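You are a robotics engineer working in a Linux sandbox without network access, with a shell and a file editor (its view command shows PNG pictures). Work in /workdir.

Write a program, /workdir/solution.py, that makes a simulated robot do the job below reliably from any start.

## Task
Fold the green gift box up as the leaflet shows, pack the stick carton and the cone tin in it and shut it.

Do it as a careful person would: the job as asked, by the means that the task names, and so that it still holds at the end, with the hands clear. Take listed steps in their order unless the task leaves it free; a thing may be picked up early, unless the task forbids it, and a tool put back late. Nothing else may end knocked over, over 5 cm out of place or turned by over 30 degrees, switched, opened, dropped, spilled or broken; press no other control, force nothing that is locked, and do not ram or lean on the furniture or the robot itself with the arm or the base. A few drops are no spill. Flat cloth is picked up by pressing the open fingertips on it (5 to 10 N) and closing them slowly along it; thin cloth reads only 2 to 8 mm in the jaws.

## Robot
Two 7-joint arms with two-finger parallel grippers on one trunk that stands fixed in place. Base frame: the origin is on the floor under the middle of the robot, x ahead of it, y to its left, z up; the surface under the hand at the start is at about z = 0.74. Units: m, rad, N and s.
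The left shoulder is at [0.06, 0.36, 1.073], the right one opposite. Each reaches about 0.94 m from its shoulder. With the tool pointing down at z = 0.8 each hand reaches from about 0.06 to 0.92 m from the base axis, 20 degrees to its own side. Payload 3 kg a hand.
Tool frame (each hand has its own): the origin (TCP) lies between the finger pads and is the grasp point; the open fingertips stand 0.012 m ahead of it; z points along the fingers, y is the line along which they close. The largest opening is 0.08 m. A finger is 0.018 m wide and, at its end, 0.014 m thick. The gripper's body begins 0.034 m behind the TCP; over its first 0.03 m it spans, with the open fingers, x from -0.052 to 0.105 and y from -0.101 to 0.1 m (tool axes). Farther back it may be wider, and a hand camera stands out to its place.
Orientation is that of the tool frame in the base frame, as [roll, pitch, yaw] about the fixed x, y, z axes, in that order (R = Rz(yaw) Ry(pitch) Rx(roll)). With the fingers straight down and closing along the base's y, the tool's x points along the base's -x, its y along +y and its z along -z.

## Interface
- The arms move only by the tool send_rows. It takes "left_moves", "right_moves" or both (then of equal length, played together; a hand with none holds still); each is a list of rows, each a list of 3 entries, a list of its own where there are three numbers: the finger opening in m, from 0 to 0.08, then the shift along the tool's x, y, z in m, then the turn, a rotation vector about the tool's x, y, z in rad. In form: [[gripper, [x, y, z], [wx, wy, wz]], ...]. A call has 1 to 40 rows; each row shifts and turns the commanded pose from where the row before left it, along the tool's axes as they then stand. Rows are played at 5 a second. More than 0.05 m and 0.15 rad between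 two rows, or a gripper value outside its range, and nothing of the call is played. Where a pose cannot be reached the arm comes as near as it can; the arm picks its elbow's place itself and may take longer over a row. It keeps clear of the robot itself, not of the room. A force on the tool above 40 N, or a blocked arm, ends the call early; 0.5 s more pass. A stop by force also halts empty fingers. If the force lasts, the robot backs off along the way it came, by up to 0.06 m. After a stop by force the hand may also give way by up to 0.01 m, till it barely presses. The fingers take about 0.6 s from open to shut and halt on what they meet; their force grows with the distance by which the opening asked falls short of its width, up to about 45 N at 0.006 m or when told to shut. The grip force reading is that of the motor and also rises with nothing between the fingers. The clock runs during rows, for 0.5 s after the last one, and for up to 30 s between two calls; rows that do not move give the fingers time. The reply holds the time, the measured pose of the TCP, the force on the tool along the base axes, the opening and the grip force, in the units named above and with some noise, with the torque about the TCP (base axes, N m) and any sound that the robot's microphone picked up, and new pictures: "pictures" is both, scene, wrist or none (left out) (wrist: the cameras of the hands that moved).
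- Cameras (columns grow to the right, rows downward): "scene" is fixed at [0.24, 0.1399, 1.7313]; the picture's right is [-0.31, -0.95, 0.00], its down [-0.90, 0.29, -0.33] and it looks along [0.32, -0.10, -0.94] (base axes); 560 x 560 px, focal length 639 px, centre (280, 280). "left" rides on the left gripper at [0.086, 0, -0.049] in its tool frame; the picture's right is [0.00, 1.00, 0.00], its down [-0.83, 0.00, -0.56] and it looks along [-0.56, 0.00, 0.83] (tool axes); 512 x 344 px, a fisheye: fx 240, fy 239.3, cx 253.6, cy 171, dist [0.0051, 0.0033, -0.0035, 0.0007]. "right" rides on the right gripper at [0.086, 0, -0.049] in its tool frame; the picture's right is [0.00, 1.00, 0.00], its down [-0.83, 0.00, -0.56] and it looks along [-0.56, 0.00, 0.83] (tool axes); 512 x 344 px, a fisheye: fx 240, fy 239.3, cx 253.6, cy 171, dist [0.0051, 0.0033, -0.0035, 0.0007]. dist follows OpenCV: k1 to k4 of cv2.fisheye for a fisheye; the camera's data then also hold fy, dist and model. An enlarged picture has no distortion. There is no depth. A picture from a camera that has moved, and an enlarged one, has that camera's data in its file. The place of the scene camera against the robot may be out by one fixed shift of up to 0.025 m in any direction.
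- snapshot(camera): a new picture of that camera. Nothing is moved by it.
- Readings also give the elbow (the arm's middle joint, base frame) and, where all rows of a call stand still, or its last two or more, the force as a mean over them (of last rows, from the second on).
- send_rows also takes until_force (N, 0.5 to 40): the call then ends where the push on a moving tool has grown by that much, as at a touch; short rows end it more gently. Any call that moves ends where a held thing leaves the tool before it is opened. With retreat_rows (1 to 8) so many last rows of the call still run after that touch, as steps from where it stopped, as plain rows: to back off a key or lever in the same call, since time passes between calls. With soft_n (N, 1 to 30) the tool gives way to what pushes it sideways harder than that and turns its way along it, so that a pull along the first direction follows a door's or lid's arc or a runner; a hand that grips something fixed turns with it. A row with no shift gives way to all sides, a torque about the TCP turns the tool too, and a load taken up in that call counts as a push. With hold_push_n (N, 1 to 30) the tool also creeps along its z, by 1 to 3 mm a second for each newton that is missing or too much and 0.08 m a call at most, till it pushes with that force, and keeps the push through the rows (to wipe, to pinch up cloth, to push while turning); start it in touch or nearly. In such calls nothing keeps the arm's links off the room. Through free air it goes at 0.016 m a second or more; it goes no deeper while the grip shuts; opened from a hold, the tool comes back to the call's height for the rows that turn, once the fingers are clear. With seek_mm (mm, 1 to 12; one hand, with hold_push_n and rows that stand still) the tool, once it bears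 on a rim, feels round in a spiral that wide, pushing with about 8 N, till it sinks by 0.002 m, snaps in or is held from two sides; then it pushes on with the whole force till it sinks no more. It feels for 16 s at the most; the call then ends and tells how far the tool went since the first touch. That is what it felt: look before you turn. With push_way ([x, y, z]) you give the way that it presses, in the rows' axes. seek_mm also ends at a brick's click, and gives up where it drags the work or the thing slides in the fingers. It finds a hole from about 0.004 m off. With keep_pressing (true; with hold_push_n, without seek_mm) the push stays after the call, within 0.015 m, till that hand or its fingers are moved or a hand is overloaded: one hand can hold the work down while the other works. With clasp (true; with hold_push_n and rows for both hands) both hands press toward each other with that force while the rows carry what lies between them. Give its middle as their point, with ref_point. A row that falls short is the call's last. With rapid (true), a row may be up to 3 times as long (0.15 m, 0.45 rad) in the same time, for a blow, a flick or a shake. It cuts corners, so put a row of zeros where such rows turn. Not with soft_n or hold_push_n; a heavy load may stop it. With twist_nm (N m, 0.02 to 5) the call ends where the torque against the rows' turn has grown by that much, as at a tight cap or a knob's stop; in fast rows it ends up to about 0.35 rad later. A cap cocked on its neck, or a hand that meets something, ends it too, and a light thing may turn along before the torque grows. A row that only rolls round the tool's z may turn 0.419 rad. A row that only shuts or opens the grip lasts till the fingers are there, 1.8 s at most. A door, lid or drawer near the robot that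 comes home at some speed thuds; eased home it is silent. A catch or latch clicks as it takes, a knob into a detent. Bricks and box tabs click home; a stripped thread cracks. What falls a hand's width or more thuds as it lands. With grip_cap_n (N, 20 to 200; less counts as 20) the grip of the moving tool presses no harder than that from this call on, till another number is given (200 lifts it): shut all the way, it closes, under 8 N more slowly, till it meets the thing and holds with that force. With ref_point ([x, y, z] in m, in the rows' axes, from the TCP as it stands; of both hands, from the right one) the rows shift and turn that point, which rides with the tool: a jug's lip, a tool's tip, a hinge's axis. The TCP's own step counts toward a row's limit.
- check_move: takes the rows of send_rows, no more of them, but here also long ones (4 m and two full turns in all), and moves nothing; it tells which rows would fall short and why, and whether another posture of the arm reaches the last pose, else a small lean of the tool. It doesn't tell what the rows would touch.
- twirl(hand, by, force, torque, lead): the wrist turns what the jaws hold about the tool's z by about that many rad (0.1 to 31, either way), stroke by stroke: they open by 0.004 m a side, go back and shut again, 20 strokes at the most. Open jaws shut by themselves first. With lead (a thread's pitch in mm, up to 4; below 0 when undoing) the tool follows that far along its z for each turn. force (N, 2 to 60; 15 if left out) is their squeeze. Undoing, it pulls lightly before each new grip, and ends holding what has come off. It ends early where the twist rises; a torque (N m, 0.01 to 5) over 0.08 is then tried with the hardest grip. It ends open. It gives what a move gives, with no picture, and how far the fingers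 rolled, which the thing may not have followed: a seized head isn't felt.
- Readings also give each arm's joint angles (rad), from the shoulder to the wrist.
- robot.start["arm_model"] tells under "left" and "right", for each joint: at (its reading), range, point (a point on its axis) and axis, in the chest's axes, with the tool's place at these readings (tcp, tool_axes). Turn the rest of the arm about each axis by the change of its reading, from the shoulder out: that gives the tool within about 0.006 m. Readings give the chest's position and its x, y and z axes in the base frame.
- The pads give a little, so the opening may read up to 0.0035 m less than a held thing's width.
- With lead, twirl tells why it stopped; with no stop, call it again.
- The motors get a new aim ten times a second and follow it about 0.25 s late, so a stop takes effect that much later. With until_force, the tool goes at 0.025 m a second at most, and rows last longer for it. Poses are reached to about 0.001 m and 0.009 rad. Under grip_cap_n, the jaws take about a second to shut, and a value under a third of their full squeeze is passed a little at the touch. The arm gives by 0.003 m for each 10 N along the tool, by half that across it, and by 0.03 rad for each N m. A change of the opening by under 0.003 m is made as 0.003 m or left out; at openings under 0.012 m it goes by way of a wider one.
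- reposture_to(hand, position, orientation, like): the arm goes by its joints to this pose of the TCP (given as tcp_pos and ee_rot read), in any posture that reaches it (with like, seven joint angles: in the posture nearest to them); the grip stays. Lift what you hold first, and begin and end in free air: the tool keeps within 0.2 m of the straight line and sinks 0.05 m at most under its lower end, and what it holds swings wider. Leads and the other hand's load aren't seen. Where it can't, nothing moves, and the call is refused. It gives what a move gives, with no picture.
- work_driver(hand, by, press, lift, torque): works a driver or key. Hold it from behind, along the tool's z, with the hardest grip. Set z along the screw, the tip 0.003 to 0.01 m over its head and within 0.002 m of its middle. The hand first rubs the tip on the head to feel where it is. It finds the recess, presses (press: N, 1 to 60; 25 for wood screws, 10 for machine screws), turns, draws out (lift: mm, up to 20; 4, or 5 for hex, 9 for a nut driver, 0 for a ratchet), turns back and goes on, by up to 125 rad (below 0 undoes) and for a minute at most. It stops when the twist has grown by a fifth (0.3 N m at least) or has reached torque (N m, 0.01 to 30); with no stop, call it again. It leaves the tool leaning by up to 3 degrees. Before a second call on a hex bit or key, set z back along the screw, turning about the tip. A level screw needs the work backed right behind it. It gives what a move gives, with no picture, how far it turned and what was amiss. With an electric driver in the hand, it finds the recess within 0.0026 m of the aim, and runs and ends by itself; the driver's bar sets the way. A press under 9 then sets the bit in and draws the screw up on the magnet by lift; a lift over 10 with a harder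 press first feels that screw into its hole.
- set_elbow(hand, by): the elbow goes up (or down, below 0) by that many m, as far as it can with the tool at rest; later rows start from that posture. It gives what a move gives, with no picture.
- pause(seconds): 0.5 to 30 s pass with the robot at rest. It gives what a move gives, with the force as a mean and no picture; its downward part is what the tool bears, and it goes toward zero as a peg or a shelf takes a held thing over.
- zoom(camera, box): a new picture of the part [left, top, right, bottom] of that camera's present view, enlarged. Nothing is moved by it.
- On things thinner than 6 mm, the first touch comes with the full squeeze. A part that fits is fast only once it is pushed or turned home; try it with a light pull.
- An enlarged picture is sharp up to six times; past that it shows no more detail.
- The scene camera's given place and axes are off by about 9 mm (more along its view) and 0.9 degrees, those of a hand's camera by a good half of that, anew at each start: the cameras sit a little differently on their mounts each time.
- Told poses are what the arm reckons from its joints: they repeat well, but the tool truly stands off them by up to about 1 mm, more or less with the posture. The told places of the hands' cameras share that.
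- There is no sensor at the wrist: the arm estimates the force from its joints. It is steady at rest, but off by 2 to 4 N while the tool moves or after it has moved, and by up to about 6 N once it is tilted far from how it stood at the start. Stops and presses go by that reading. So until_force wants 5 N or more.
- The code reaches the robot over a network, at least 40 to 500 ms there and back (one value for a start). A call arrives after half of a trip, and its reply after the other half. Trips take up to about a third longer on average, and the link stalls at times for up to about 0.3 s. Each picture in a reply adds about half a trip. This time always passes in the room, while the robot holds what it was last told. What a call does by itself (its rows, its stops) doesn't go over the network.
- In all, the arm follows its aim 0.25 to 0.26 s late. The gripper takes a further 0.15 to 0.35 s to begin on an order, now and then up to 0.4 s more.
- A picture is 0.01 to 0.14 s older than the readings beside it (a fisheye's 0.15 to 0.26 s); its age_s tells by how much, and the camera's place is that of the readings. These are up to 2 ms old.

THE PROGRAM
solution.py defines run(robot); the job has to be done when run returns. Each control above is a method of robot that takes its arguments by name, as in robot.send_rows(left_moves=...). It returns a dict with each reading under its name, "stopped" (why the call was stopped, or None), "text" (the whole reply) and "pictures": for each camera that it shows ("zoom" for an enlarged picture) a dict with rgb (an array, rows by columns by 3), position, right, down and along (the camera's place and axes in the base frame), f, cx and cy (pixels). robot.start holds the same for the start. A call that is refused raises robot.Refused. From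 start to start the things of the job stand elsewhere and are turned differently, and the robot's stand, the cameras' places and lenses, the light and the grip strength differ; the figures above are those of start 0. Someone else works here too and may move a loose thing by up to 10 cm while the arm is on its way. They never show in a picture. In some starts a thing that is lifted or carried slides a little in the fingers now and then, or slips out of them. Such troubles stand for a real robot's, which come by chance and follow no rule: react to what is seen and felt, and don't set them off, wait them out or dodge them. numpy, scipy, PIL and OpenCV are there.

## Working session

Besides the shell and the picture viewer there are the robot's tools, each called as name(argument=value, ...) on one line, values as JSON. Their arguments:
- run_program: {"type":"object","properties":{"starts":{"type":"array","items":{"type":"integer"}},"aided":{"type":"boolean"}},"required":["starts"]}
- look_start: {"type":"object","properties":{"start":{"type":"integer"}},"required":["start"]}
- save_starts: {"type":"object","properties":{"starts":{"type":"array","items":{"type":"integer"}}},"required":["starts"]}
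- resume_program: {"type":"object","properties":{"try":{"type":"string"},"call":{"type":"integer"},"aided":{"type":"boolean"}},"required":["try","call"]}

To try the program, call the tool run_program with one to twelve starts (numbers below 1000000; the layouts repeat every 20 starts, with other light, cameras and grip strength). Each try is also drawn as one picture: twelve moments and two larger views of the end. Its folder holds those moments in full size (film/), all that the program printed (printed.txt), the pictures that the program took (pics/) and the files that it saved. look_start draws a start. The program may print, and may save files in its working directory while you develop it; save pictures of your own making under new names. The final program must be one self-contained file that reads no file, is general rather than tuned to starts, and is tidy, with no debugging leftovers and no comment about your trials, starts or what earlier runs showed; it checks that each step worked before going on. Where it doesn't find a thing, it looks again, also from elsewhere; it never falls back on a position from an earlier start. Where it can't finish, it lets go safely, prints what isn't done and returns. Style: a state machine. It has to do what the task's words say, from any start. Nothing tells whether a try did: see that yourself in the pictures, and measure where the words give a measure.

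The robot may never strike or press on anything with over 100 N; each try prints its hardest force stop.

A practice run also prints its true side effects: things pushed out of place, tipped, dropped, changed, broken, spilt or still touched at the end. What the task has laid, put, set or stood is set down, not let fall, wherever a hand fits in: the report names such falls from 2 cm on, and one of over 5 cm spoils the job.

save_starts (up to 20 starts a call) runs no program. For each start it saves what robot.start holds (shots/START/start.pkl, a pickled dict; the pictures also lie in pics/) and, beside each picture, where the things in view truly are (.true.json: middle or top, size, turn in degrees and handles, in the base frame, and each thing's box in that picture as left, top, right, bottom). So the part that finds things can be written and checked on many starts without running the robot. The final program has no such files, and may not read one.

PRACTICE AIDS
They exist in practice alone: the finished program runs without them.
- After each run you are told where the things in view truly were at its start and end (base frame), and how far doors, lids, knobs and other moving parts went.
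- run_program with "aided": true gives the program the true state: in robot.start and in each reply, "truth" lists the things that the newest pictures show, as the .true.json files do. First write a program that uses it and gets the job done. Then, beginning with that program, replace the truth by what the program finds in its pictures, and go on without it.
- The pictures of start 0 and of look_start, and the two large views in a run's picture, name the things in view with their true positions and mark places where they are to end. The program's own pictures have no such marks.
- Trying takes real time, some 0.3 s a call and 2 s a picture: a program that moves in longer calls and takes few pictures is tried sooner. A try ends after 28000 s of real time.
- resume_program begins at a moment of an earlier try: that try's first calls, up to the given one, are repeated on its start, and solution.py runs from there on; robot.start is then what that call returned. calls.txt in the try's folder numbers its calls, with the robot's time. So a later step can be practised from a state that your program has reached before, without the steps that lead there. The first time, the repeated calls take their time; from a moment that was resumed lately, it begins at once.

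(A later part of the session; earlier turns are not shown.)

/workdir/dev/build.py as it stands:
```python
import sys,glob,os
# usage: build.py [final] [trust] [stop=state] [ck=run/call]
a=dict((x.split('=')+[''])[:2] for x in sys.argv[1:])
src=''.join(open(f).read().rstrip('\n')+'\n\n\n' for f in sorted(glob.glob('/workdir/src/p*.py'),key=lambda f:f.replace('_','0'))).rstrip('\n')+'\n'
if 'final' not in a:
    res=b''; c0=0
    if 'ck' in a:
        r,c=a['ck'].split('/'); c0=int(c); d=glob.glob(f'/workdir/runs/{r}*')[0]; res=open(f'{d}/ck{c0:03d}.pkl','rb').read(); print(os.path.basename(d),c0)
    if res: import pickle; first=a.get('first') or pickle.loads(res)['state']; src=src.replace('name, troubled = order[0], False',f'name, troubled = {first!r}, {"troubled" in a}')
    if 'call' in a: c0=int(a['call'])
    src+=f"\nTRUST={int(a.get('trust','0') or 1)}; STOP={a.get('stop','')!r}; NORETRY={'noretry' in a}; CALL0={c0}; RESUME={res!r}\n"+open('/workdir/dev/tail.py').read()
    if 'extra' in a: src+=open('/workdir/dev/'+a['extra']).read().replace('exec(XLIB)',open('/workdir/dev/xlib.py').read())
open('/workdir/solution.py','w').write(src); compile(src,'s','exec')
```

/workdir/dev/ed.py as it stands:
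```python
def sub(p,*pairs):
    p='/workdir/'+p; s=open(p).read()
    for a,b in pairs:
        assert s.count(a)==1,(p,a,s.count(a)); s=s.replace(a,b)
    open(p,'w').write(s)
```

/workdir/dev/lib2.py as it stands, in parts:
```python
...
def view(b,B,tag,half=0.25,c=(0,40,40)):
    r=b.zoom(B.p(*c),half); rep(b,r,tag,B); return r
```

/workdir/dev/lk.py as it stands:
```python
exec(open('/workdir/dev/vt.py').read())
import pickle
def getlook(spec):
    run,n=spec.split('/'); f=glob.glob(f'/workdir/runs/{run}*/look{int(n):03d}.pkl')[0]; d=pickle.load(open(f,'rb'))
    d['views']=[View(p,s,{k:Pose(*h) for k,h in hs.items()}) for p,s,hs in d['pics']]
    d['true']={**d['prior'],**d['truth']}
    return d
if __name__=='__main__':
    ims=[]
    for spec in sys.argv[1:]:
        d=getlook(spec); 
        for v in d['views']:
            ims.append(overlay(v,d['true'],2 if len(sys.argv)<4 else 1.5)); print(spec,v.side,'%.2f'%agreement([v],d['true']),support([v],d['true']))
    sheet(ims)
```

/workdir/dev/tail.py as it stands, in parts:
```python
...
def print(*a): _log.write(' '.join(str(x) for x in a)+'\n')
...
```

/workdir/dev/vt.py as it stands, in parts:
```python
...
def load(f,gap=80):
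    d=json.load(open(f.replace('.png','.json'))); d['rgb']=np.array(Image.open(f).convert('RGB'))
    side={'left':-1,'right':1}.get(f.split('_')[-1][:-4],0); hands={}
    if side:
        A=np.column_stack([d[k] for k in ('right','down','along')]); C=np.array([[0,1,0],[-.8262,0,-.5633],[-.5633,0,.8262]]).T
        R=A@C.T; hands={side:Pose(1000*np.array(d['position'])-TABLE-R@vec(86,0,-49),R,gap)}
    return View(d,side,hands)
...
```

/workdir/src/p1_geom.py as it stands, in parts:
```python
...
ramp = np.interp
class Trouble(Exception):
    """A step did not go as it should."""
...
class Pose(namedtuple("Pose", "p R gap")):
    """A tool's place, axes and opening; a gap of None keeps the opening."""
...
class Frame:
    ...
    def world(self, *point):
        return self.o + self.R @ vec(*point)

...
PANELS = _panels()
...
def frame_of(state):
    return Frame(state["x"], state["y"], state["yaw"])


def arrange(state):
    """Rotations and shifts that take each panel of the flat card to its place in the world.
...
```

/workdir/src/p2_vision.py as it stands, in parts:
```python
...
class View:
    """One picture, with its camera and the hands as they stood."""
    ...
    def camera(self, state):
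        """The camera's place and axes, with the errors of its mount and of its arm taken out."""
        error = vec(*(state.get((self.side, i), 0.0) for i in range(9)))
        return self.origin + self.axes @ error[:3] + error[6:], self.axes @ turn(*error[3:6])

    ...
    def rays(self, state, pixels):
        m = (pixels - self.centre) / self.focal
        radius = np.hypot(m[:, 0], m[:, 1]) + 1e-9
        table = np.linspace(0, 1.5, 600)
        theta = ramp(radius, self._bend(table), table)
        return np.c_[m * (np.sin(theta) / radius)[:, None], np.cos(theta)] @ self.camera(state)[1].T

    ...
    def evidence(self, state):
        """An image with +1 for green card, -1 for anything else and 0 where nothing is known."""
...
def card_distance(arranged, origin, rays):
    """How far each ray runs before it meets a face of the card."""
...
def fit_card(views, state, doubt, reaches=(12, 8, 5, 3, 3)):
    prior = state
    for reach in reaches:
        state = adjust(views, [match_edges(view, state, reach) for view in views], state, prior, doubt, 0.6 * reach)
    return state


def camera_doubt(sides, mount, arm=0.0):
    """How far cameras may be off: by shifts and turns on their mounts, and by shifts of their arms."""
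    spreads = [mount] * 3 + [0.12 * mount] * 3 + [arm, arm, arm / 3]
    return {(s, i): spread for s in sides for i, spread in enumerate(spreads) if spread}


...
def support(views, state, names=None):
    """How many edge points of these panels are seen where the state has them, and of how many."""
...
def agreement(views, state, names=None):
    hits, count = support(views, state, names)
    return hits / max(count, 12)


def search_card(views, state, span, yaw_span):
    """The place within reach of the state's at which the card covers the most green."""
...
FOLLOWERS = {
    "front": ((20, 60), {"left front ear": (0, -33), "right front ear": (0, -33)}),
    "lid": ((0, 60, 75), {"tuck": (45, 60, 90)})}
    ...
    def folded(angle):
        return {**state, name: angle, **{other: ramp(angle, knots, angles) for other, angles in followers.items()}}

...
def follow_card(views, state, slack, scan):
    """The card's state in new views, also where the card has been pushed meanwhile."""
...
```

View /workdir/runs/106_start26/film.png

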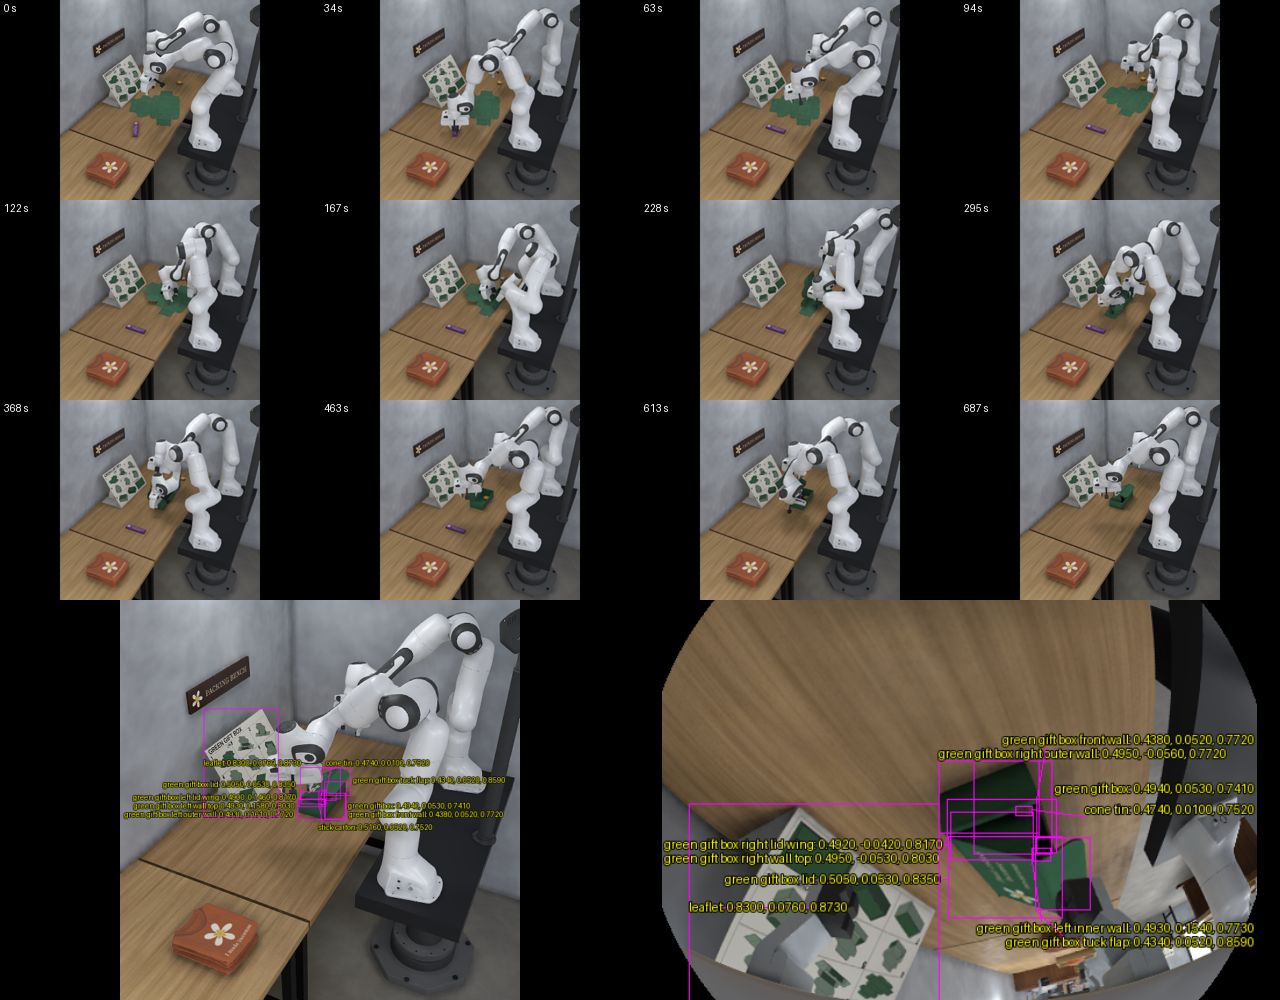

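```bash
cd /workdir && export OMP_NUM_THREADS=1 && grep -n "def follow_card" -A42 src/p2_vision.py; grep -n "def agreement" -A22 src/p2_vision.py; python3 dev/lk.py 106_start26/276 | tail -5 | cut -c1-400
```

```text
255:def follow_card(views, state, slack, scan):
256-    """The card's state in new views, also where the card has been pushed meanwhile."""
257-    wobble = camera_doubt([view.side for view in views], 0.7, 0.7)
258-    doubt = {"x": 8, "y": 8, "yaw": 3, **slack, **wobble}
259-    for pushed in (False, True):
260-        trial = search_card(views, state, 140, 45) if pushed else state
261-        if scan:
262-            trial = fit_card(views, trial, doubt, (10, 6, 4))
263-            for name, (low, high) in scan.items():
264-                trial = scan_fold(views, trial, name, low, high)
265-        trial = fit_card(views, trial, doubt)
266-        if agreement(views, trial) > 0.6:
267-            return {**trial, **{key: state[key] for key in wobble}}
268-    raise Trouble("the box was not seen clearly")
269-
270-
207:def agreement(views, state, names=None):
208-    hits, count = support(views, state, names)
209-    return hits / max(count, 12)
210-
211-
212-def search_card(views, state, span, yaw_span):
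213-    """The place within reach of the state's at which the card covers the most green."""
214-    shape = place(arrange({**state, "x": 0, "y": 0, "yaw": 0}), FACE_PANEL, np.c_[FACE_XY, 0 * FACE_PANEL + 1.5])
215-    evidence = [cv2.blur(view.evidence(state), (5, 5)) for view in views]
216-    step, yaw_step = span / 14, min(7.5, yaw_span / 3)
217-    for count, yaw_count in ((14, round(yaw_span / yaw_step)), (4, 3), (4, 3)):
218-        spots = step * np.mgrid[-count:count + 1, -count:count + 1, 0:1].reshape(3, -1).T
219-        spots += (state["x"], state["y"], 0)
220-        yaws = state["yaw"] + yaw_step * np.arange(-yaw_count, yaw_count + 1)
221-        scores = [sum(view.sample(image, view.project(state, spots[:, None] + shape @ turn(z=yaw).T)).sum(axis=1)
222-                      for view, image in zip(views, evidence)) for yaw in yaws]
223-        i, j = np.unravel_index(np.argmax(scores), np.shape(scores))
224-        state = {**state, "x": spots[j, 0], "y": spots[j, 1], "yaw": wrap(yaws[i])}
225-        step, yaw_step = step / 3, yaw_step / 2.5
226-    return state
227-
228-
229-FOLLOWERS = {
106_start26/276 -1 0.76 (np.int64(64), np.int64(84))
106_start26/276 1 0.55 (np.int64(72), np.int64(131))
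```

View /workdir/tmp/sheet.png

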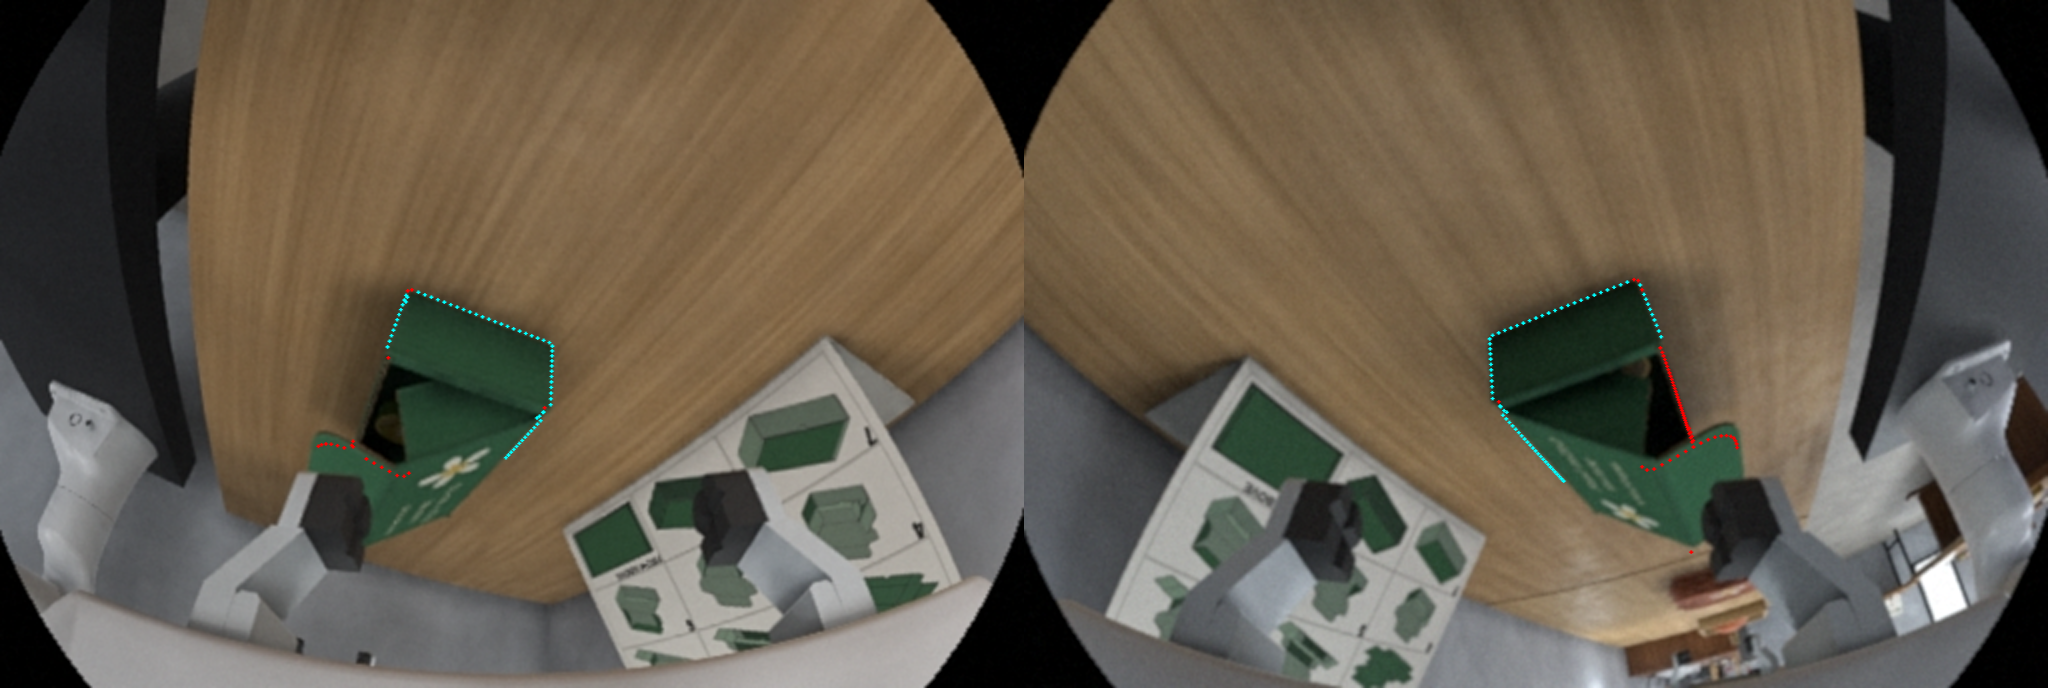

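```bash
cd /workdir && sed -n 1,254p src/p2_vision.py; cat dev/lk.py | cut -c1-200
```

```text
# ---------------------------------------------------------------- seeing

def hand_blocks(gap):
    """Blocks that cover a hand, as low and high corners in its tool axes."""
    h = gap / 2
    blocks = [((-23, -104, -160), (23, 104, -31)), ((-55, -55, -290), (55, 55, -43))]
    for y0, y1, z0, z1 in ((h - 2, h + 17, -10, 14), (h, h + 28, -34, -6)):
        blocks += [((-13, y0, z0), (13, y1, z1)), ((-13, -y1, z0), (13, -y0, z1))]
    return np.array(blocks, float)


class View:
    """One picture, with its camera and the hands as they stood."""

    def __init__(self, picture, side, hands):
        self.side, self.hands = side, hands
        self.rgb = picture["rgb"].astype(np.float32)
        self.origin = 1000 * np.asarray(picture["position"], float) - TABLE
        axes = np.column_stack([picture[k] for k in ("right", "down", "along")])
        self.axes = Rotation.from_matrix(axes).as_matrix()
        self.focal = vec(picture["f"], picture.get("fy", picture["f"]))
        self.centre = vec(picture["cx"], picture["cy"])
        self.dist = picture["dist"] if picture.get("model") == "fisheye" else None
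        r, g, b = cv2.split(cv2.GaussianBlur(self.rgb, (0, 0), 0.7))
        self.lit = np.maximum(np.maximum(r, g), b) > 14
        self.greenness = (g - np.maximum(r, b)) / (g + 12)
        self.green = g - 0.75 * r - 0.25 * b

    def camera(self, state):
        """The camera's place and axes, with the errors of its mount and of its arm taken out."""
        error = vec(*(state.get((self.side, i), 0.0) for i in range(9)))
        return self.origin + self.axes @ error[:3] + error[6:], self.axes @ turn(*error[3:6])

    def _bend(self, theta):
        if self.dist is None:
            return np.tan(np.minimum(theta, 1.5))
        return theta * (1 + sum(k * theta ** (2 * i + 2) for i, k in enumerate(self.dist)))

    def project(self, state, points):
        origin, axes = self.camera(state)
        q = (points - origin) @ axes
        off_axis = np.hypot(q[..., 0], q[..., 1]) + 1e-9
        scale = self._bend(np.arctan2(off_axis, q[..., 2])) / off_axis
        return self.centre + self.focal * q[..., :2] * scale[..., None]

    def rays(self, state, pixels):
        m = (pixels - self.centre) / self.focal
        radius = np.hypot(m[:, 0], m[:, 1]) + 1e-9
        table = np.linspace(0, 1.5, 600)
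        theta = ramp(radius, self._bend(table), table)
        return np.c_[m * (np.sin(theta) / radius)[:, None], np.cos(theta)] @ self.camera(state)[1].T

    def inside(self, pixels, margin=3):
        ok = ((pixels >= margin) & (pixels <= vec(*self.rgb.shape[1::-1]) - 1 - margin)).all(axis=-1)
        if self.dist is not None:
            ok &= np.linalg.norm((pixels - self.centre) / self.focal, axis=-1) < 1.04
        return ok

    def hidden(self, state, points):
        """Which points lie behind a hand."""
        origin, hidden = self.camera(state)[0], np.zeros(len(points), bool)
        for hand in self.hands.values():
            start, way = (origin - hand.p) @ hand.R, (points - origin) @ hand.R + 1e-9
            for block in hand_blocks(hand.gap):
                t = (block[:, None, :] - start) / way
                enter, leave = t.min(axis=0).max(axis=1), t.max(axis=0).min(axis=1)
                hidden |= (enter < leave) & (enter < 1) & (leave > 0)
        return hidden

    def sample(self, image, pixels):
        flat = pixels.reshape(-1, pixels.shape[-2], 2).astype(np.float32)
        return cv2.remap(image, flat, None, cv2.INTER_LINEAR).reshape(pixels.shape[:-1])

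    def evidence(self, state):
        """An image with +1 for green card, -1 for anything else and 0 where nothing is known."""
        h, w = self.lit.shape
        pixels = np.mgrid[0:w:4, 0:h:4].T.reshape(-1, 2) + 1.5
        far = self.camera(state)[0] + 900 * self.rays(state, pixels)
        known = (self.inside(pixels, 0) & ~self.hidden(state, far)).reshape(-(-h // 4), -1)
        known = cv2.resize(known.astype(np.float32), (w, h), interpolation=cv2.INTER_NEAREST)
        return np.where(self.greenness > GREEN, 1, -1).astype(np.float32) * known * self.lit


GREEN = 0.10


def card_distance(arranged, origin, rays):
    """How far each ray runs before it meets a face of the card."""
    nearest = np.full(len(rays), np.inf)
    for i, (R, t) in enumerate(zip(*arranged)):
        start, way = (origin - t) @ R, rays @ R
        reach = ((CARD if start[2] > CARD / 2 else 0) - start[2]) / (way[:, 2] + 1e-12)
        hit = (reach > 0) & (panel_at(start[:2] + reach[:, None] * way[:, :2]) == i)
        nearest = np.where(hit, np.minimum(nearest, reach), nearest)
    return nearest


Matches = namedtuple("Matches", "panels points pixels normals weights found")


def match_edges(view, state, reach):
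    """Pairs the card's edges that should show in a view with the nearest end of the green."""
    arranged, origin = arrange(state), view.camera(state)[0]
    upper = np.einsum("ni,ni->n", origin - arranged[1], arranged[0][:, :, 2]) > CARD / 2
    height = np.where(upper[EDGE_PANEL], CARD, 0.0)
    points, outward = np.c_[EDGE_XY, height], np.c_[EDGE_OUT, 0 * height]

    def pixels_of(shift):
        return view.project(state, place(arranged, EDGE_PANEL, points + shift))

    world, pixels = place(arranged, EDGE_PANEL, points), pixels_of(0)
    way = pixels_of(np.cross(outward, (0, 0, 1))) - pixels
    normals = unit(np.c_[way[:, 1], -way[:, 0]] + 1e-9)
    spread = np.sum((pixels - pixels_of(-10 * outward)) * normals, axis=1)
    normals *= np.sign(spread)[:, None]
    cut_face = np.sum((pixels_of(np.outer(CARD - 2 * height, (0, 0, 1))) - pixels) * normals, axis=1)
    distance = np.linalg.norm(world - origin, axis=1)
    usable = view.inside(pixels) & (abs(spread) > 2.0) & ~view.hidden(state, world)
    usable &= card_distance(arranged, origin, unit(world - origin)) > distance - 5
    beyond = np.minimum(*(card_distance(arranged, origin, view.rays(state, pixels + k * normals)) for k in (1.5, 4.0)))
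    usable &= np.isinf(beyond) | (EDGE_CUT & (cut_face > 1.8) & (beyond > distance + 20))
    pixels, normals = pixels[usable], normals[usable]
    if not len(pixels):
        return Matches(EDGE_PANEL[usable], points[usable], pixels, normals, np.zeros(0), np.zeros(0, bool))

    offsets = np.arange(-reach - 2, reach + 2.1, 0.5)
    line = pixels[:, None, :] + offsets[None, :, None] * normals[:, None, :]
    green, greenness = view.sample(view.green, line), view.sample(view.greenness, line)
    drop = green[:, 2:-6] - green[:, 6:-2]
    ends = (greenness[:, :-8] > GREEN) & (np.minimum(greenness[:, 6:-2], greenness[:, 8:]) < GREEN)
    ends &= view.inside(line[:, 8:], 1) & (drop > 1.5)
    ends[:, 1:-1] &= (drop[:, 1:-1] >= drop[:, :-2]) & (drop[:, 1:-1] >= drop[:, 2:])
    ends[:, [0, -1]] = False
    best = np.argmax(ends * drop / (1 + (2 * offsets[4:-4] / reach) ** 2), axis=1).clip(1, drop.shape[1] - 2)
    before, peak, after = (drop[np.arange(len(best)), best + k] for k in (-1, 0, 1))
    offset = offsets[4:-4][best] + (0.25 * (before - after) / (before - 2 * peak + after - 1e-6)).clip(-0.5, 0.5)
    blur = np.where(EDGE_CUT, 0.4, 1.2)[usable] * view.focal[0] / distance[usable]
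    return Matches(EDGE_PANEL[usable], points[usable], pixels + offset[:, None] * normals, normals,
                   1 / np.hypot(0.5, blur), ends.any(axis=1))


def misfit(view, state, arranged, matches):
    seen = view.project(state, place(arranged, matches.panels, matches.points))
    return np.sum((seen - matches.pixels) * matches.normals, axis=1) * matches.weights


def adjust(views, matches, state, prior, doubt, tolerance):
    """Moves the entries of the state named in `doubt` to suit the matched edges.

    `doubt` tells how far each may lie from the prior; misfits beyond the tolerance count little.
    """
    matches = [Matches(*(column[m.found] for column in m)) for m in matches]
    spread = vec(*doubt.values())
    x, expected = (vec(*(source.get(k, 0.0) for k in doubt)) for source in (state, prior))

    def errors(values):
        trial = {**state, **dict(zip(doubt, values))}
        arranged = arrange(trial)
        return np.concatenate([misfit(v, trial, arranged, m) for v, m in zip(views, matches)])

    for _ in range(2):
        error = errors(x)
        slope = np.array([errors(x + step) - error for step in 0.01 * np.eye(len(x))]).T / 0.01
        weight = 0.15 / (1 + (error / tolerance) ** 2) ** 2
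        normal = slope.T @ (weight[:, None] * slope) + np.diag(spread ** -2)
        x = x - np.linalg.solve(normal, slope.T @ (weight * error) + (x - expected) / spread ** 2)
    return {**state, **dict(zip(doubt, x))}


def fit_card(views, state, doubt, reaches=(12, 8, 5, 3, 3)):
    prior = state
    for reach in reaches:
        state = adjust(views, [match_edges(view, state, reach) for view in views], state, prior, doubt, 0.6 * reach)
    return state


def camera_doubt(sides, mount, arm=0.0):
    """How far cameras may be off: by shifts and turns on their mounts, and by shifts of their arms."""
    spreads = [mount] * 3 + [0.12 * mount] * 3 + [arm, arm, arm / 3]
    return {(s, i): spread for s in sides for i, spread in enumerate(spreads) if spread}


def calibrate(views, state):
    """Finds the flat card and the errors of the cameras' mounts from views taken all round it."""
    matches = []
    for view in views:
        own = fit_card([view], state, camera_doubt([view.side], 15), (16, 12, 9, 6, 4, 3))
        matches.append(match_edges(view, own, 3))
    doubt, prior = {"x": 50, "y": 50, "yaw": 20, **camera_doubt(NAME, 5, 1)}, {k: state[k] for k in ("x", "y", "yaw")}
    for tolerance in (100, 10, 4):
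        state = adjust(views, matches, state, prior, doubt, tolerance)
    return state


def support(views, state, names=None):
    """How many edge points of these panels are seen where the state has them, and of how many."""
    numbers = [i for i, name in enumerate(PANELS) if names is None or name in names]
    arranged, hits, count = arrange(state), 0, 0
    for view in views:
        matches = match_edges(view, state, 3)
        mine = np.isin(matches.panels, numbers)
        hits += np.sum(mine & matches.found & (abs(misfit(view, state, arranged, matches)) < 2.2))
        count += np.sum(mine)
    return hits, count


def agreement(views, state, names=None):
    hits, count = support(views, state, names)
    return hits / max(count, 12)


def search_card(views, state, span, yaw_span):
    """The place within reach of the state's at which the card covers the most green."""
    shape = place(arrange({**state, "x": 0, "y": 0, "yaw": 0}), FACE_PANEL, np.c_[FACE_XY, 0 * FACE_PANEL + 1.5])
    evidence = [cv2.blur(view.evidence(state), (5, 5)) for view in views]
    step, yaw_step = span / 14, min(7.5, yaw_span / 3)
    for count, yaw_count in ((14, round(yaw_span / yaw_step)), (4, 3), (4, 3)):
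        spots = step * np.mgrid[-count:count + 1, -count:count + 1, 0:1].reshape(3, -1).T
        spots += (state["x"], state["y"], 0)
        yaws = state["yaw"] + yaw_step * np.arange(-yaw_count, yaw_count + 1)
        scores = [sum(view.sample(image, view.project(state, spots[:, None] + shape @ turn(z=yaw).T)).sum(axis=1)
                      for view, image in zip(views, evidence)) for yaw in yaws]
        i, j = np.unravel_index(np.argmax(scores), np.shape(scores))
        state = {**state, "x": spots[j, 0], "y": spots[j, 1], "yaw": wrap(yaws[i])}
        step, yaw_step = step / 3, yaw_step / 2.5
    return state


FOLLOWERS = {
    "front": ((20, 60), {"left front ear": (0, -33), "right front ear": (0, -33)}),
    "lid": ((0, 60, 75), {"tuck": (45, 60, 90)})}


def scan_fold(views, state, name, low, high):
    """The state with the angle, within a range, at which a panel's edges are borne out best.

    Some panels tell by their angle how far their followers are folded.
    """
    knots, followers = FOLLOWERS.get(name, ((), {}))
    carried = [name]
    for other, panel in PANELS.items():
        if panel.parent in carried or name == "pitch":
            carried.append(other)

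    def folded(angle):
        return {**state, name: angle, **{other: ramp(angle, knots, angles) for other, angles in followers.items()}}

    def score(trial):
        hits, count = support(views, trial, carried)
        return hits - 0.4 * count

    return max(state, *map(folded, np.arange(low, high + 1, 3.0 if len(carried) == 1 else 2.0)), key=score)


exec(open('/workdir/dev/vt.py').read())
import pickle
def getlook(spec):
    run,n=spec.split('/'); f=glob.glob(f'/workdir/runs/{run}*/look{int(n):03d}.pkl')[0]; d=pickle.load(open(f,'rb'))
    d['views']=[View(p,s,{k:Pose(*h) for k,h in hs.items()}) for p,s,hs in d['pics']]
    d['true']={**d['prior'],**d['truth']}
    return d
if __name__=='__main__':
    ims=[]
    for spec in sys.argv[1:]:
        d=getlook(spec); 
        for v in d['views']:
            ims.append(overlay(v,d['true'],2 if len(sys.argv)<4 else 1.5)); print(spec,v.side,'%.2f'%agreement([v],d['true']),support([v],d['true']))
    sheet(ims)
```

```bash
cd /workdir && export OMP_NUM_THREADS=1 && cat > dev/a4.py <<'E'
exec(open('/workdir/dev/lk.py').read().split("if __name__")[0])
import time
def area_fn(views,state):
    pre=[]
    for v in views:
        ev=v.evidence(state)[2::4,2::4]; px=np.argwhere(ev)[:,::-1]*4.0+2; rays=v.rays(state,px); o=v.camera(state)[0]
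        near=np.linalg.norm(np.cross(frame_of(state).world(0,40,60)-o,rays),axis=1)<270
        pre.append((o,rays[near],ev[ev!=0][near]))
    return lambda t:sum(e[np.isfinite(card_distance(arrange(t),o,r))].sum() for o,r,e in pre)
out=[]
for f in sorted(sum((glob.glob(f'/workdir/runs/{r}*/look*.pkl') for r in sys.argv[2:]),[])):
    d=pickle.load(open(f,'rb'))
    if not d['scan'] or 'x' not in d['truth']: continue
    views=[View(p,s,{k:Pose(*h) for k,h in hs.items()}) for p,s,hs in d['pics']]
    doubt={"x": 8, "y": 8, "yaw": 3, **d['slack'], **camera_doubt([v.side for v in views],.7,.7)}
    state=fit_card(views,d['prior'],doubt,(10,6,4)); area=area_fn(views,state)
    if np.hypot(state['x']-d['truth']['x'],state['y']-d['truth']['y'])>12: continue
    for name,(lo,hi) in d['scan'].items():
        knots,fol=FOLLOWERS.get(name,((),{})); carried=[name]
        for o,p in PANELS.items():
            if p.parent in carried or name=='pitch': carried.append(o)
        T=[state]+[{**state,name:a,**{o:ramp(a,knots,x) for o,x in fol.items()}} for a in np.arange(lo,hi+1,3.0)]
        t0=time.time(); sup=[support(views,t,carried) for t in T]; t1=time.time(); ar=[area(t) for t in T]
        out.append((f[14:],name,d['truth'].get(name),np.array([t.get(name,0) for t in T]),np.array(sup),np.array(ar),t1-t0,time.time()-t1))
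        if name in d['truth']: state={**state,name:d['truth'][name]}
    pickle.dump(out,open('/workdir/tmp/'+sys.argv[1],'wb'))
E
timeout 560 python3 dev/a4.py scan1.pkl 106_start2 099_start 105_start6; cat > dev/a5.py <<'E'
import pickle,numpy as np,sys
from collections import defaultdict
out=sum((pickle.load(open('/workdir/tmp/'+f,'rb')) for f in sys.argv[1:]),[])
print(len(out),np.mean([o[6] for o in out]),np.mean([o[7] for o in out]))
for lam in (0,.05,.1,.2,.4,100):
    E=defaultdict(list); bad=[]
    for f,name,tr,a,sup,ar,_,_ in out:
        if tr is None: continue
        e=a[np.argmax(sup[:,0]-.4*sup[:,1]+lam*ar)]; E[name.replace('left ','').replace('right ','')].append(abs(e-tr))
        if abs(e-tr)>9: bad.append(f"{f[:11]}/{f[-7:-4]} {name} {tr:.0f}/{e:.0f}")
    print(lam,{k:(len(v),round(float(np.mean(v)),1)) for k,v in E.items()},len(bad),bad[:9])
E
python3 dev/a5.py scan1.pkl
```

```text
91 0.6176298424437806 0.2876070331741165
0 {'pitch': (8, 0.6), 'front': (8, 2.6), 'back ear': (16, 2.0), 'front ear': (16, 10.2), 'wing': (18, 5.2), 'lid': (7, 13.3), 'tuck': (3, 6.7), 'outer': (1, 30.8)} 18 ['099_start13/149 right front ear 84/74', '099_start13/167 left front ear 82/71', '099_start13/266 left wing 95/84', '099_start17/137 right front ear 83/71', '099_start17/155 left front ear 84/71', '099_start3//128 left front ear 82/95', '099_start3//224 left wing 94/84', '099_start3//231 left wing 94/81', '099_start3//245 left wing 96/84']
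0.05 {'pitch': (8, 0.6), 'front': (8, 2.6), 'back ear': (16, 2.4), 'front ear': (16, 10.2), 'wing': (18, 5.3), 'lid': (7, 13.3), 'tuck': (3, 6.7), 'outer': (1, 30.8)} 17 ['099_start13/149 right front ear 84/74', '099_start13/167 left front ear 82/71', '099_start17/137 right front ear 83/71', '099_start17/155 left front ear 84/71', '099_start3//128 left front ear 82/95', '099_start3//231 left wing 94/81', '099_start3//245 left wing 96/84', '105_start6//142 right front ear 85/68', '105_start6//198 left outer 50/81']
0.1 {'pitch': (8, 0.6), 'front': (8, 2.6), 'back ear': (16, 2.4), 'front ear': (16, 10.2), 'wing': (18, 5.6), 'lid': (7, 13.3), 'tuck': (3, 6.7), 'outer': (1, 30.8)} 17 ['099_start13/149 right front ear 84/74', '099_start13/167 left front ear 82/71', '099_start17/137 right front ear 83/71', '099_start17/155 left front ear 84/71', '099_start3//128 left front ear 82/95', '099_start3//231 left wing 94/81', '099_start3//245 left wing 96/84', '105_start6//142 right front ear 85/68', '105_start6//198 left outer 50/81']
0.2 {'pitch': (8, 0.6), 'front': (8, 2.9), 'back ear': (16, 2.8), 'front ear': (16, 10.2), 'wing': (18, 5.9), 'lid': (7, 8.1), 'tuck': (3, 6.7), 'outer': (1, 30.8)} 16 ['099_start13/149 right front ear 84/74', '099_start13/167 left front ear 82/71', '099_start17/137 right front ear 83/71', '099_start17/155 left front ear 84/71', '099_start3//128 left front ear 82/95', '099_start3//231 left wing 94/81', '099_start3//245 left wing 96/84', '105_start6//142 right front ear 85/68', '105_start6//198 left outer 50/81']
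0.4 {'pitch': (8, 0.6), 'front': (8, 2.9), 'back ear': (16, 2.8), 'front ear': (16, 9.7), 'wing': (18, 4.2), 'lid': (7, 2.1), 'tuck': (3, 6.7), 'outer': (1, 30.8)} 12 ['099_start13/167 left front ear 82/71', '099_start17/137 right front ear 83/71', '099_start17/155 left front ear 84/71', '099_start3//128 left front ear 82/95', '105_start6//142 right front ear 85/68', '105_start6//198 left outer 50/81', '106_start22/137 right front ear 83/65', '106_start24/128 left back ear 72/83', '106_start24/128 left front ear 81/95']
100 {'pitch': (8, 0.6), 'front': (8, 8.8), 'back ear': (16, 9.3), 'front ear': (16, 27.2), 'wing': (18, 10.0), 'lid': (7, 1.7), 'tuck': (3, 4.7), 'outer': (1, 0.8)} 31 ['099_start13/149 right front ear 84/5', '099_start13/167 left back ear 71/80', '099_start13/167 left front ear 82/11', '099_start17/096 front 91/105', '099_start17/137 right back ear 72/83', '099_start17/155 left front ear 84/71', '099_start17/240 right wing 96/111', '099_start17/254 left wing 95/114', '099_start3//069 front 91/105']
```

```bash
cd /workdir && sed -i 's/for lam in (0,.05,.1,.2,.4,100)/for lam in (.4,.6,.9,1.5)/; s/bad\[:9\]/[b[4:] for b in bad if "front ear" not in b]/' dev/a5.py && python3 dev/a5.py scan1.pkl | cut -c1-600; python3 - <<'E'
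import pickle,numpy as np
np.set_printoptions(linewidth=220,precision=0,suppress=True)
for f,name,tr,a,sup,ar,_,_ in pickle.load(open('/workdir/tmp/scan1.pkl','rb')):
    if name=='lid' and ('start26/look276' in f or 'start24' in f): print(f,tr); print(a[::2]); print((sup[:,0]-.4*sup[:,1])[::2]); print((ar-ar.max())[::2])
E
```

```text
91 0.6176298424437806 0.2876070331741165
0.4 {'pitch': (8, 0.6), 'front': (8, 2.9), 'back ear': (16, 2.8), 'front ear': (16, 9.7), 'wing': (18, 4.2), 'lid': (7, 2.1), 'tuck': (3, 6.7), 'outer': (1, 30.8)} 12 ['start6//198 left outer 50/81', 'start24/128 left back ear 72/83', 'start24/209 right wing 95/105', 'start26/082 front 90/105']
0.6 {'pitch': (8, 0.6), 'front': (8, 2.9), 'back ear': (16, 3.2), 'front ear': (16, 10.2), 'wing': (18, 4.4), 'lid': (7, 2.1), 'tuck': (3, 6.7), 'outer': (1, 30.8)} 13 ['start6//198 left outer 50/81', 'start24/128 left back ear 72/83', 'start24/209 right wing 95/105', 'start26/082 front 90/105']
0.9 {'pitch': (8, 0.6), 'front': (8, 4.5), 'back ear': (16, 3.1), 'front ear': (16, 10.7), 'wing': (18, 4.4), 'lid': (7, 2.1), 'tuck': (3, 4.7), 'outer': (1, 30.8)} 14 ['start17/096 front 91/105', 'start6//198 left outer 50/81', 'start24/128 left back ear 72/83', 'start24/209 right wing 95/105', 'start26/082 front 90/105']
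1.5 {'pitch': (8, 0.6), 'front': (8, 6.7), 'back ear': (16, 3.7), 'front ear': (16, 10.6), 'wing': (18, 5.0), 'lid': (7, 2.1), 'tuck': (3, 4.7), 'outer': (1, 30.8)} 17 ['start13/167 left back ear 71/80', 'start17/096 front 91/105', 'start6//198 left outer 50/81', 'start22/095 front 90/105', 'start24/128 left back ear 72/83', 'start24/209 right wing 95/105', 'start26/082 front 90/105']
106_start24/look249.pkl None
[88.  3.  9. 15. 21. 27. 33. 39. 45. 51. 57. 63. 69. 75. 81. 87.]
[ 73. -41. -35. -48. -48. -19.  -3.  -5. -11.  18.  19.  11.   9.  42.  49.  58.]
[   0. -422. -370. -295. -202. -105.  -80.  -74.  -82. -103. -123. -128.  -99.  -45.  -25.    0.]
106_start26/look276.pkl 50.6
[ 4.  3.  9. 15. 21. 27. 33. 39. 45. 51. 57. 63. 69. 75. 81. 87.]
[-39. -40. -38. -74. -59. -41. -21.  -8.  -5.  32.  27.  17.   5.  33.  36.  35.]
[-497. -505. -440. -378. -291. -175.  -86.  -62.  -39.    0.  -14.  -53.  -73.  -66.  -70.  -61.]
```

```bash
cd /workdir && python3 - <<'E'
exec(open('/workdir/dev/ed.py').read())
sub('src/p2_vision.py',('''FOLLOWERS = {
    "front"''','''def sight_lines(view, state):
    """A grid of rays towards the box, each with +1 where it meets green and -1 where it meets anything else."""
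    evidence, origin = view.evidence(state)[2::4, 2::4], view.camera(state)[0]
    rays = view.rays(state, 4.0 * np.argwhere(evidence)[:, ::-1] + 2)
    near = np.linalg.norm(np.cross(frame_of(state).world(0, 40, 60) - origin, rays), axis=1) < 270
    return origin, rays[near], evidence[evidence != 0][near]


FOLLOWERS = {
    "front"'''),('''    Some panels tell by their angle how far their followers are folded.
''','''    Some panels tell by their angle how far their followers are folded. For the lid, whose edges are
    easily taken for those of the walls, the green that it covers counts as well.
'''),('''    knots, followers = FOLLOWERS.get(name, ((), {}))
''','''    knots, followers = FOLLOWERS.get(name, ((), {}))
    lines = [sight_lines(view, state) for view in views if name == "lid"]
'''),('''        return hits - 0.4 * count
''','''        covered = sum(green[np.isfinite(card_distance(arrange(trial), origin, rays))].sum()
                      for origin, rays, green in lines)
        return hits - 0.4 * count + 0.6 * covered
'''))
E
export OMP_NUM_THREADS=1; cat > dev/a6.py <<'E'
exec(open('/workdir/dev/lk.py').read().split("if __name__")[0])
for f in sorted(sum((glob.glob(f'/workdir/runs/{r}*/look*.pkl') for r in sys.argv[1:]),[])):
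    d=pickle.load(open(f,'rb'))
    if not d['scan'] or 'lid' not in d['scan']: continue
    views=[View(p,s,{k:Pose(*h) for k,h in hs.items()}) for p,s,hs in d['pics']]
    try: e=follow_card(views,d['prior'],d['slack'],d['scan']); print(f[14:-4],d['truth'].get('lid'),d['truth'].get('tuck'),'->',round(e['lid']),round(e['tuck']),round(agreement(views,e),2),end=' | ')
    except Trouble: print(f[14:-4],d['truth'].get('lid'),'LOST',end=' | ')
E
python3 dev/a6.py 106 099 105; python3 dev/build.py trust ck=106_start26/277 first=lid troubled
```

```text
099_start13/look293 19.2 50.8 -> 20 51 0.91 | 099_start13/look306 19.2 50.8 -> 21 50 0.89 | 099_start17/look284 28.3 LOST | 099_start17/look296 28.3 LOST | 099_start3/look273 25.1 67.1 -> 89 90 0.74 | 099_start3/look287 28.6 67.1 -> 34 59 0.84 | 099_start8/look257 90.7 None -> 86 90 0.96 | 105_start11/look277 91.1 None -> 91 90 0.98 | 105_start16/look281 None None -> 91 90 0.98 | 105_start6/look328 91.1 None -> 87 90 0.94 | 105_start9/look320 90.7 88.9 -> 86 90 0.96 | 106_start22/look332 90.0 89.6 -> 86 90 0.95 | 106_start24/look249 None None -> 92 90 0.94 | 106_start26/look276 50.6 51.9 -> 51 53 0.82 | 106_start26/look291 52.5 51.9 -> 53 53 0.94 | 106_start30/look320 91.1 88.4 -> 86 90 0.96 | 106_start32/look247 90.9 None -> 86 90 0.95 | 106_start34/look251 None None -> 88 90 0.92 | 106_start35/look301 90.5 89.1 -> 86 90 0.94 | 106_start38/look257 91.2 None -> 91 90 0.97 | 106_start26 277
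```

```bash
cd /workdir && python3 - <<'E'
exec(open('/workdir/dev/ed.py').read())
sub('src/p2_vision.py',('''    for pushed in (False, True):
        trial = search_card(views, state, 140, 45) if pushed else state
        if scan:''','''    best, to_beat, trial = None, 0.6, state
    for attempt in range(3 if scan else 2):
        if attempt:
            folds = {name: angle for name, angle in trial.items() if name in PANELS and attempt > 1}
            trial = search_card(views, {**state, **folds}, 140, 45)
        if scan:'''),('''        if agreement(views, trial) > 0.6:
            return {**trial, **{key: state[key] for key in wobble}}
    raise Trouble("the box was not seen clearly")
''','''        share = agreement(views, trial)
        if share > to_beat:
            best, to_beat = trial, share + 0.08
        if to_beat > 0.88:
            break
    if not best:
        raise Trouble("the box was not seen clearly")
    return {**best, **{key: state[key] for key in wobble}}
'''))
E
export OMP_NUM_THREADS=1; python3 dev/a6.py 099_start3 099_start17; python3 - <<'E'
import pickle
for f in ('099_start17/look284','099_start3/look273'):
    d=pickle.load(open('/workdir/runs/'+f+'.pkl','rb')); print({k:(round(d['prior'].get(k,0)),round(v)) for k,v in d['truth'].items() if k in('x','y','yaw','lid','tuck','back')})
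E
grep -h "^  look" runs/10[56]*/log.txt | awk '{print int($5*20)/20}' | sort | uniq -c | tr '\n' ' '
```

```text
099_start17/look284 28.3 LOST | 099_start17/look296 28.3 LOST | 099_start3/look273 25.1 67.1 -> 89 90 0.74 | 099_start3/look287 28.6 67.1 -> 34 59 0.84 | {'tuck': (90, 59), 'lid': (90, 28), 'back': (89, 0), 'x': (469, 233), 'y': (60, 56), 'yaw': (-88, -89)}
{'lid': (90, 25), 'tuck': (90, 67), 'back': (89, 89), 'x': (482, 375), 'y': (60, 55), 'yaw': (-89, -95)}
      1 0.7       1 0.75       5 0.8      63 0.85     152 0.9     193 0.95       2 1 
```

```bash
cd /workdir && python3 dev/build.py trust ck=106_start26/277 first=lid troubled
```

```text
106_start26 277
```

resume_program(try="runs/106_start26", call=277, aided=true)

```text
start 26: the program ran to its end; ended at 750 s after 56 calls; force stops 3, the hardest at 40 N; side effects: stick carton was let fall 3 cm into its place; picture: runs/107_start26/film.png
truly, at the start (base frame, m): green gift box middle [0.43, 0.113, 0.741], turned -69.0 degrees; stick carton middle [0.503, 0.465, 0.749], turned 117.0 degrees; green gift box inside top [0.434, 0.114, 0.743], turned -69.0 degrees; cone tin middle [0.462, -0.271, 0.749], turned -82.0 degrees; green gift box right inner wall middle [0.506, -0.079, 0.741], turned to 0.0 degrees (shut 90.0, open 0.0); green gift box left back ear middle [0.463, 0.265, 0.741], turned to 0.0 degrees (shut 90.0, open 0.0); leaflet middle [0.83, 0.076, 0.873], turned -91.0 degrees; green gift box left inner wall middle [0.355, 0.305, 0.741], turned to 0.0 degrees (shut 90.0, open 0.0); green gift box right back ear middle [0.558, 0.023, 0.741], turned to 0.0 degrees (shut 90.0, open 0.0); green gift box left wall top middle [0.367, 0.274, 0.741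], turned to 0.0 degrees (shut 90.0, open 0.0); green gift box right wall top middle [0.494, -0.048, 0.741], turned to 0.0 degrees (shut 90.0, open 0.0); green gift box left lid wing middle [0.548, 0.287, 0.741], turned to 0.0 degrees (shut 90.0, open 0.0); green gift box right lid wing middle [0.635, 0.065, 0.741], turned to 0.0 degrees (shut 90.0, open 0.0); green gift box left outer wall middle [0.38, 0.242, 0.741], turned to -0.0 degrees (shut 90.0, open 0.0); green gift box right outer wall middle [0.481, -0.017, 0.741], turned to -0.0 degrees (shut 90.0, open 0.0); green gift box left front ear middle [0.303, 0.202, 0.741], turned to -0.0 degrees (shut 90.0, open 0.0)
truly, at the end (base frame, m): green gift box middle [0.529, 0.041, 0.741], turned -73.0 degrees; stick carton middle [0.551, 0.047, 0.752], turned 118.0 degrees; cone tin middle [0.522, -0.005, 0.752], turned -110.0 degrees; green gift box right lid wing middle [0.554, -0.05, 0.817], turned to 96.4 degrees (shut 90.0, open 0.0); green gift box right wall top middle [0.56, -0.06, 0.803], turned to 88.8 degrees (shut 90.0, open 0.0); green gift box left lid wing middle [0.499, 0.13, 0.817], turned to 98.3 degrees (shut 90.0, open 0.0); green gift box left wall top middle [0.498, 0.142, 0.803], turned to 86.9 degrees (shut 90.0, open 0.0); green gift box right outer wall middle [0.561, -0.063, 0.772], turned to 89.6 degrees (shut 90.0, open 0.0); green gift box left outer wall middle [0.497, 0.145, 0.772], turned to 89.6 degrees (shut 90.0, open 0.0); green gift box left inner wall middle [0.499, 0.138, 0.773], turned to 92.4 degrees (shut 90.0, open 0.0); green gift box tuck flap middle [0.472, 0.023, 0.858], turned to 51.9 degrees (shut 90.0, open 0.0); green gift box lid middle [0.539, 0.044, 0.834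], turned to 53.5 degrees (shut 90.0, open 0.0); green gift box front wall middle [0.476, 0.025, 0.772], turned to 90.8 degrees (shut 90.0, open 0.0); leaflet middle [0.83, 0.076, 0.873], turned -91.0 degrees
truly, parts that move: green gift box right inner wall turns from 90 (shut) to 0 (open) degrees: 0 at the start, 0 to 107.8 on the way, 90.5 at the end; green gift box left back ear turns from 90 (shut) to 0 (open) degrees: 0 at the start, -21.1 to 90 on the way, 89.5 at the end; green gift box left inner wall turns from 90 (shut) to 0 (open) degrees: 0 at the start, 0 to 110.7 on the way, 92.4 at the end; green gift box right back ear turns from 90 (shut) to 0 (open) degrees: 0 at the start, -21.1 to 89.7 on the way, 89.5 at the end; green gift box left wall top turns from 90 (shut) to 0 (open) degrees: 0 at the start, -0.6 to 98.6 on the way, 86.9 at the end; green gift box right wall top turns from 90 (shut) to 0 (open) degrees: 0 at the start, 0 to 99.1 on the way, 88.8 at the end; green gift box left lid wing turns from 90 (shut) to 0 (open) degrees: 0 at the start, 0 to 167.5 on the way, 98.3 at the end; green gift box right lid wing turns from 90 (shut) to 0 (open) degrees: 0 at the start, 0 to 164.3 on the way, 96.4 at the end
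```

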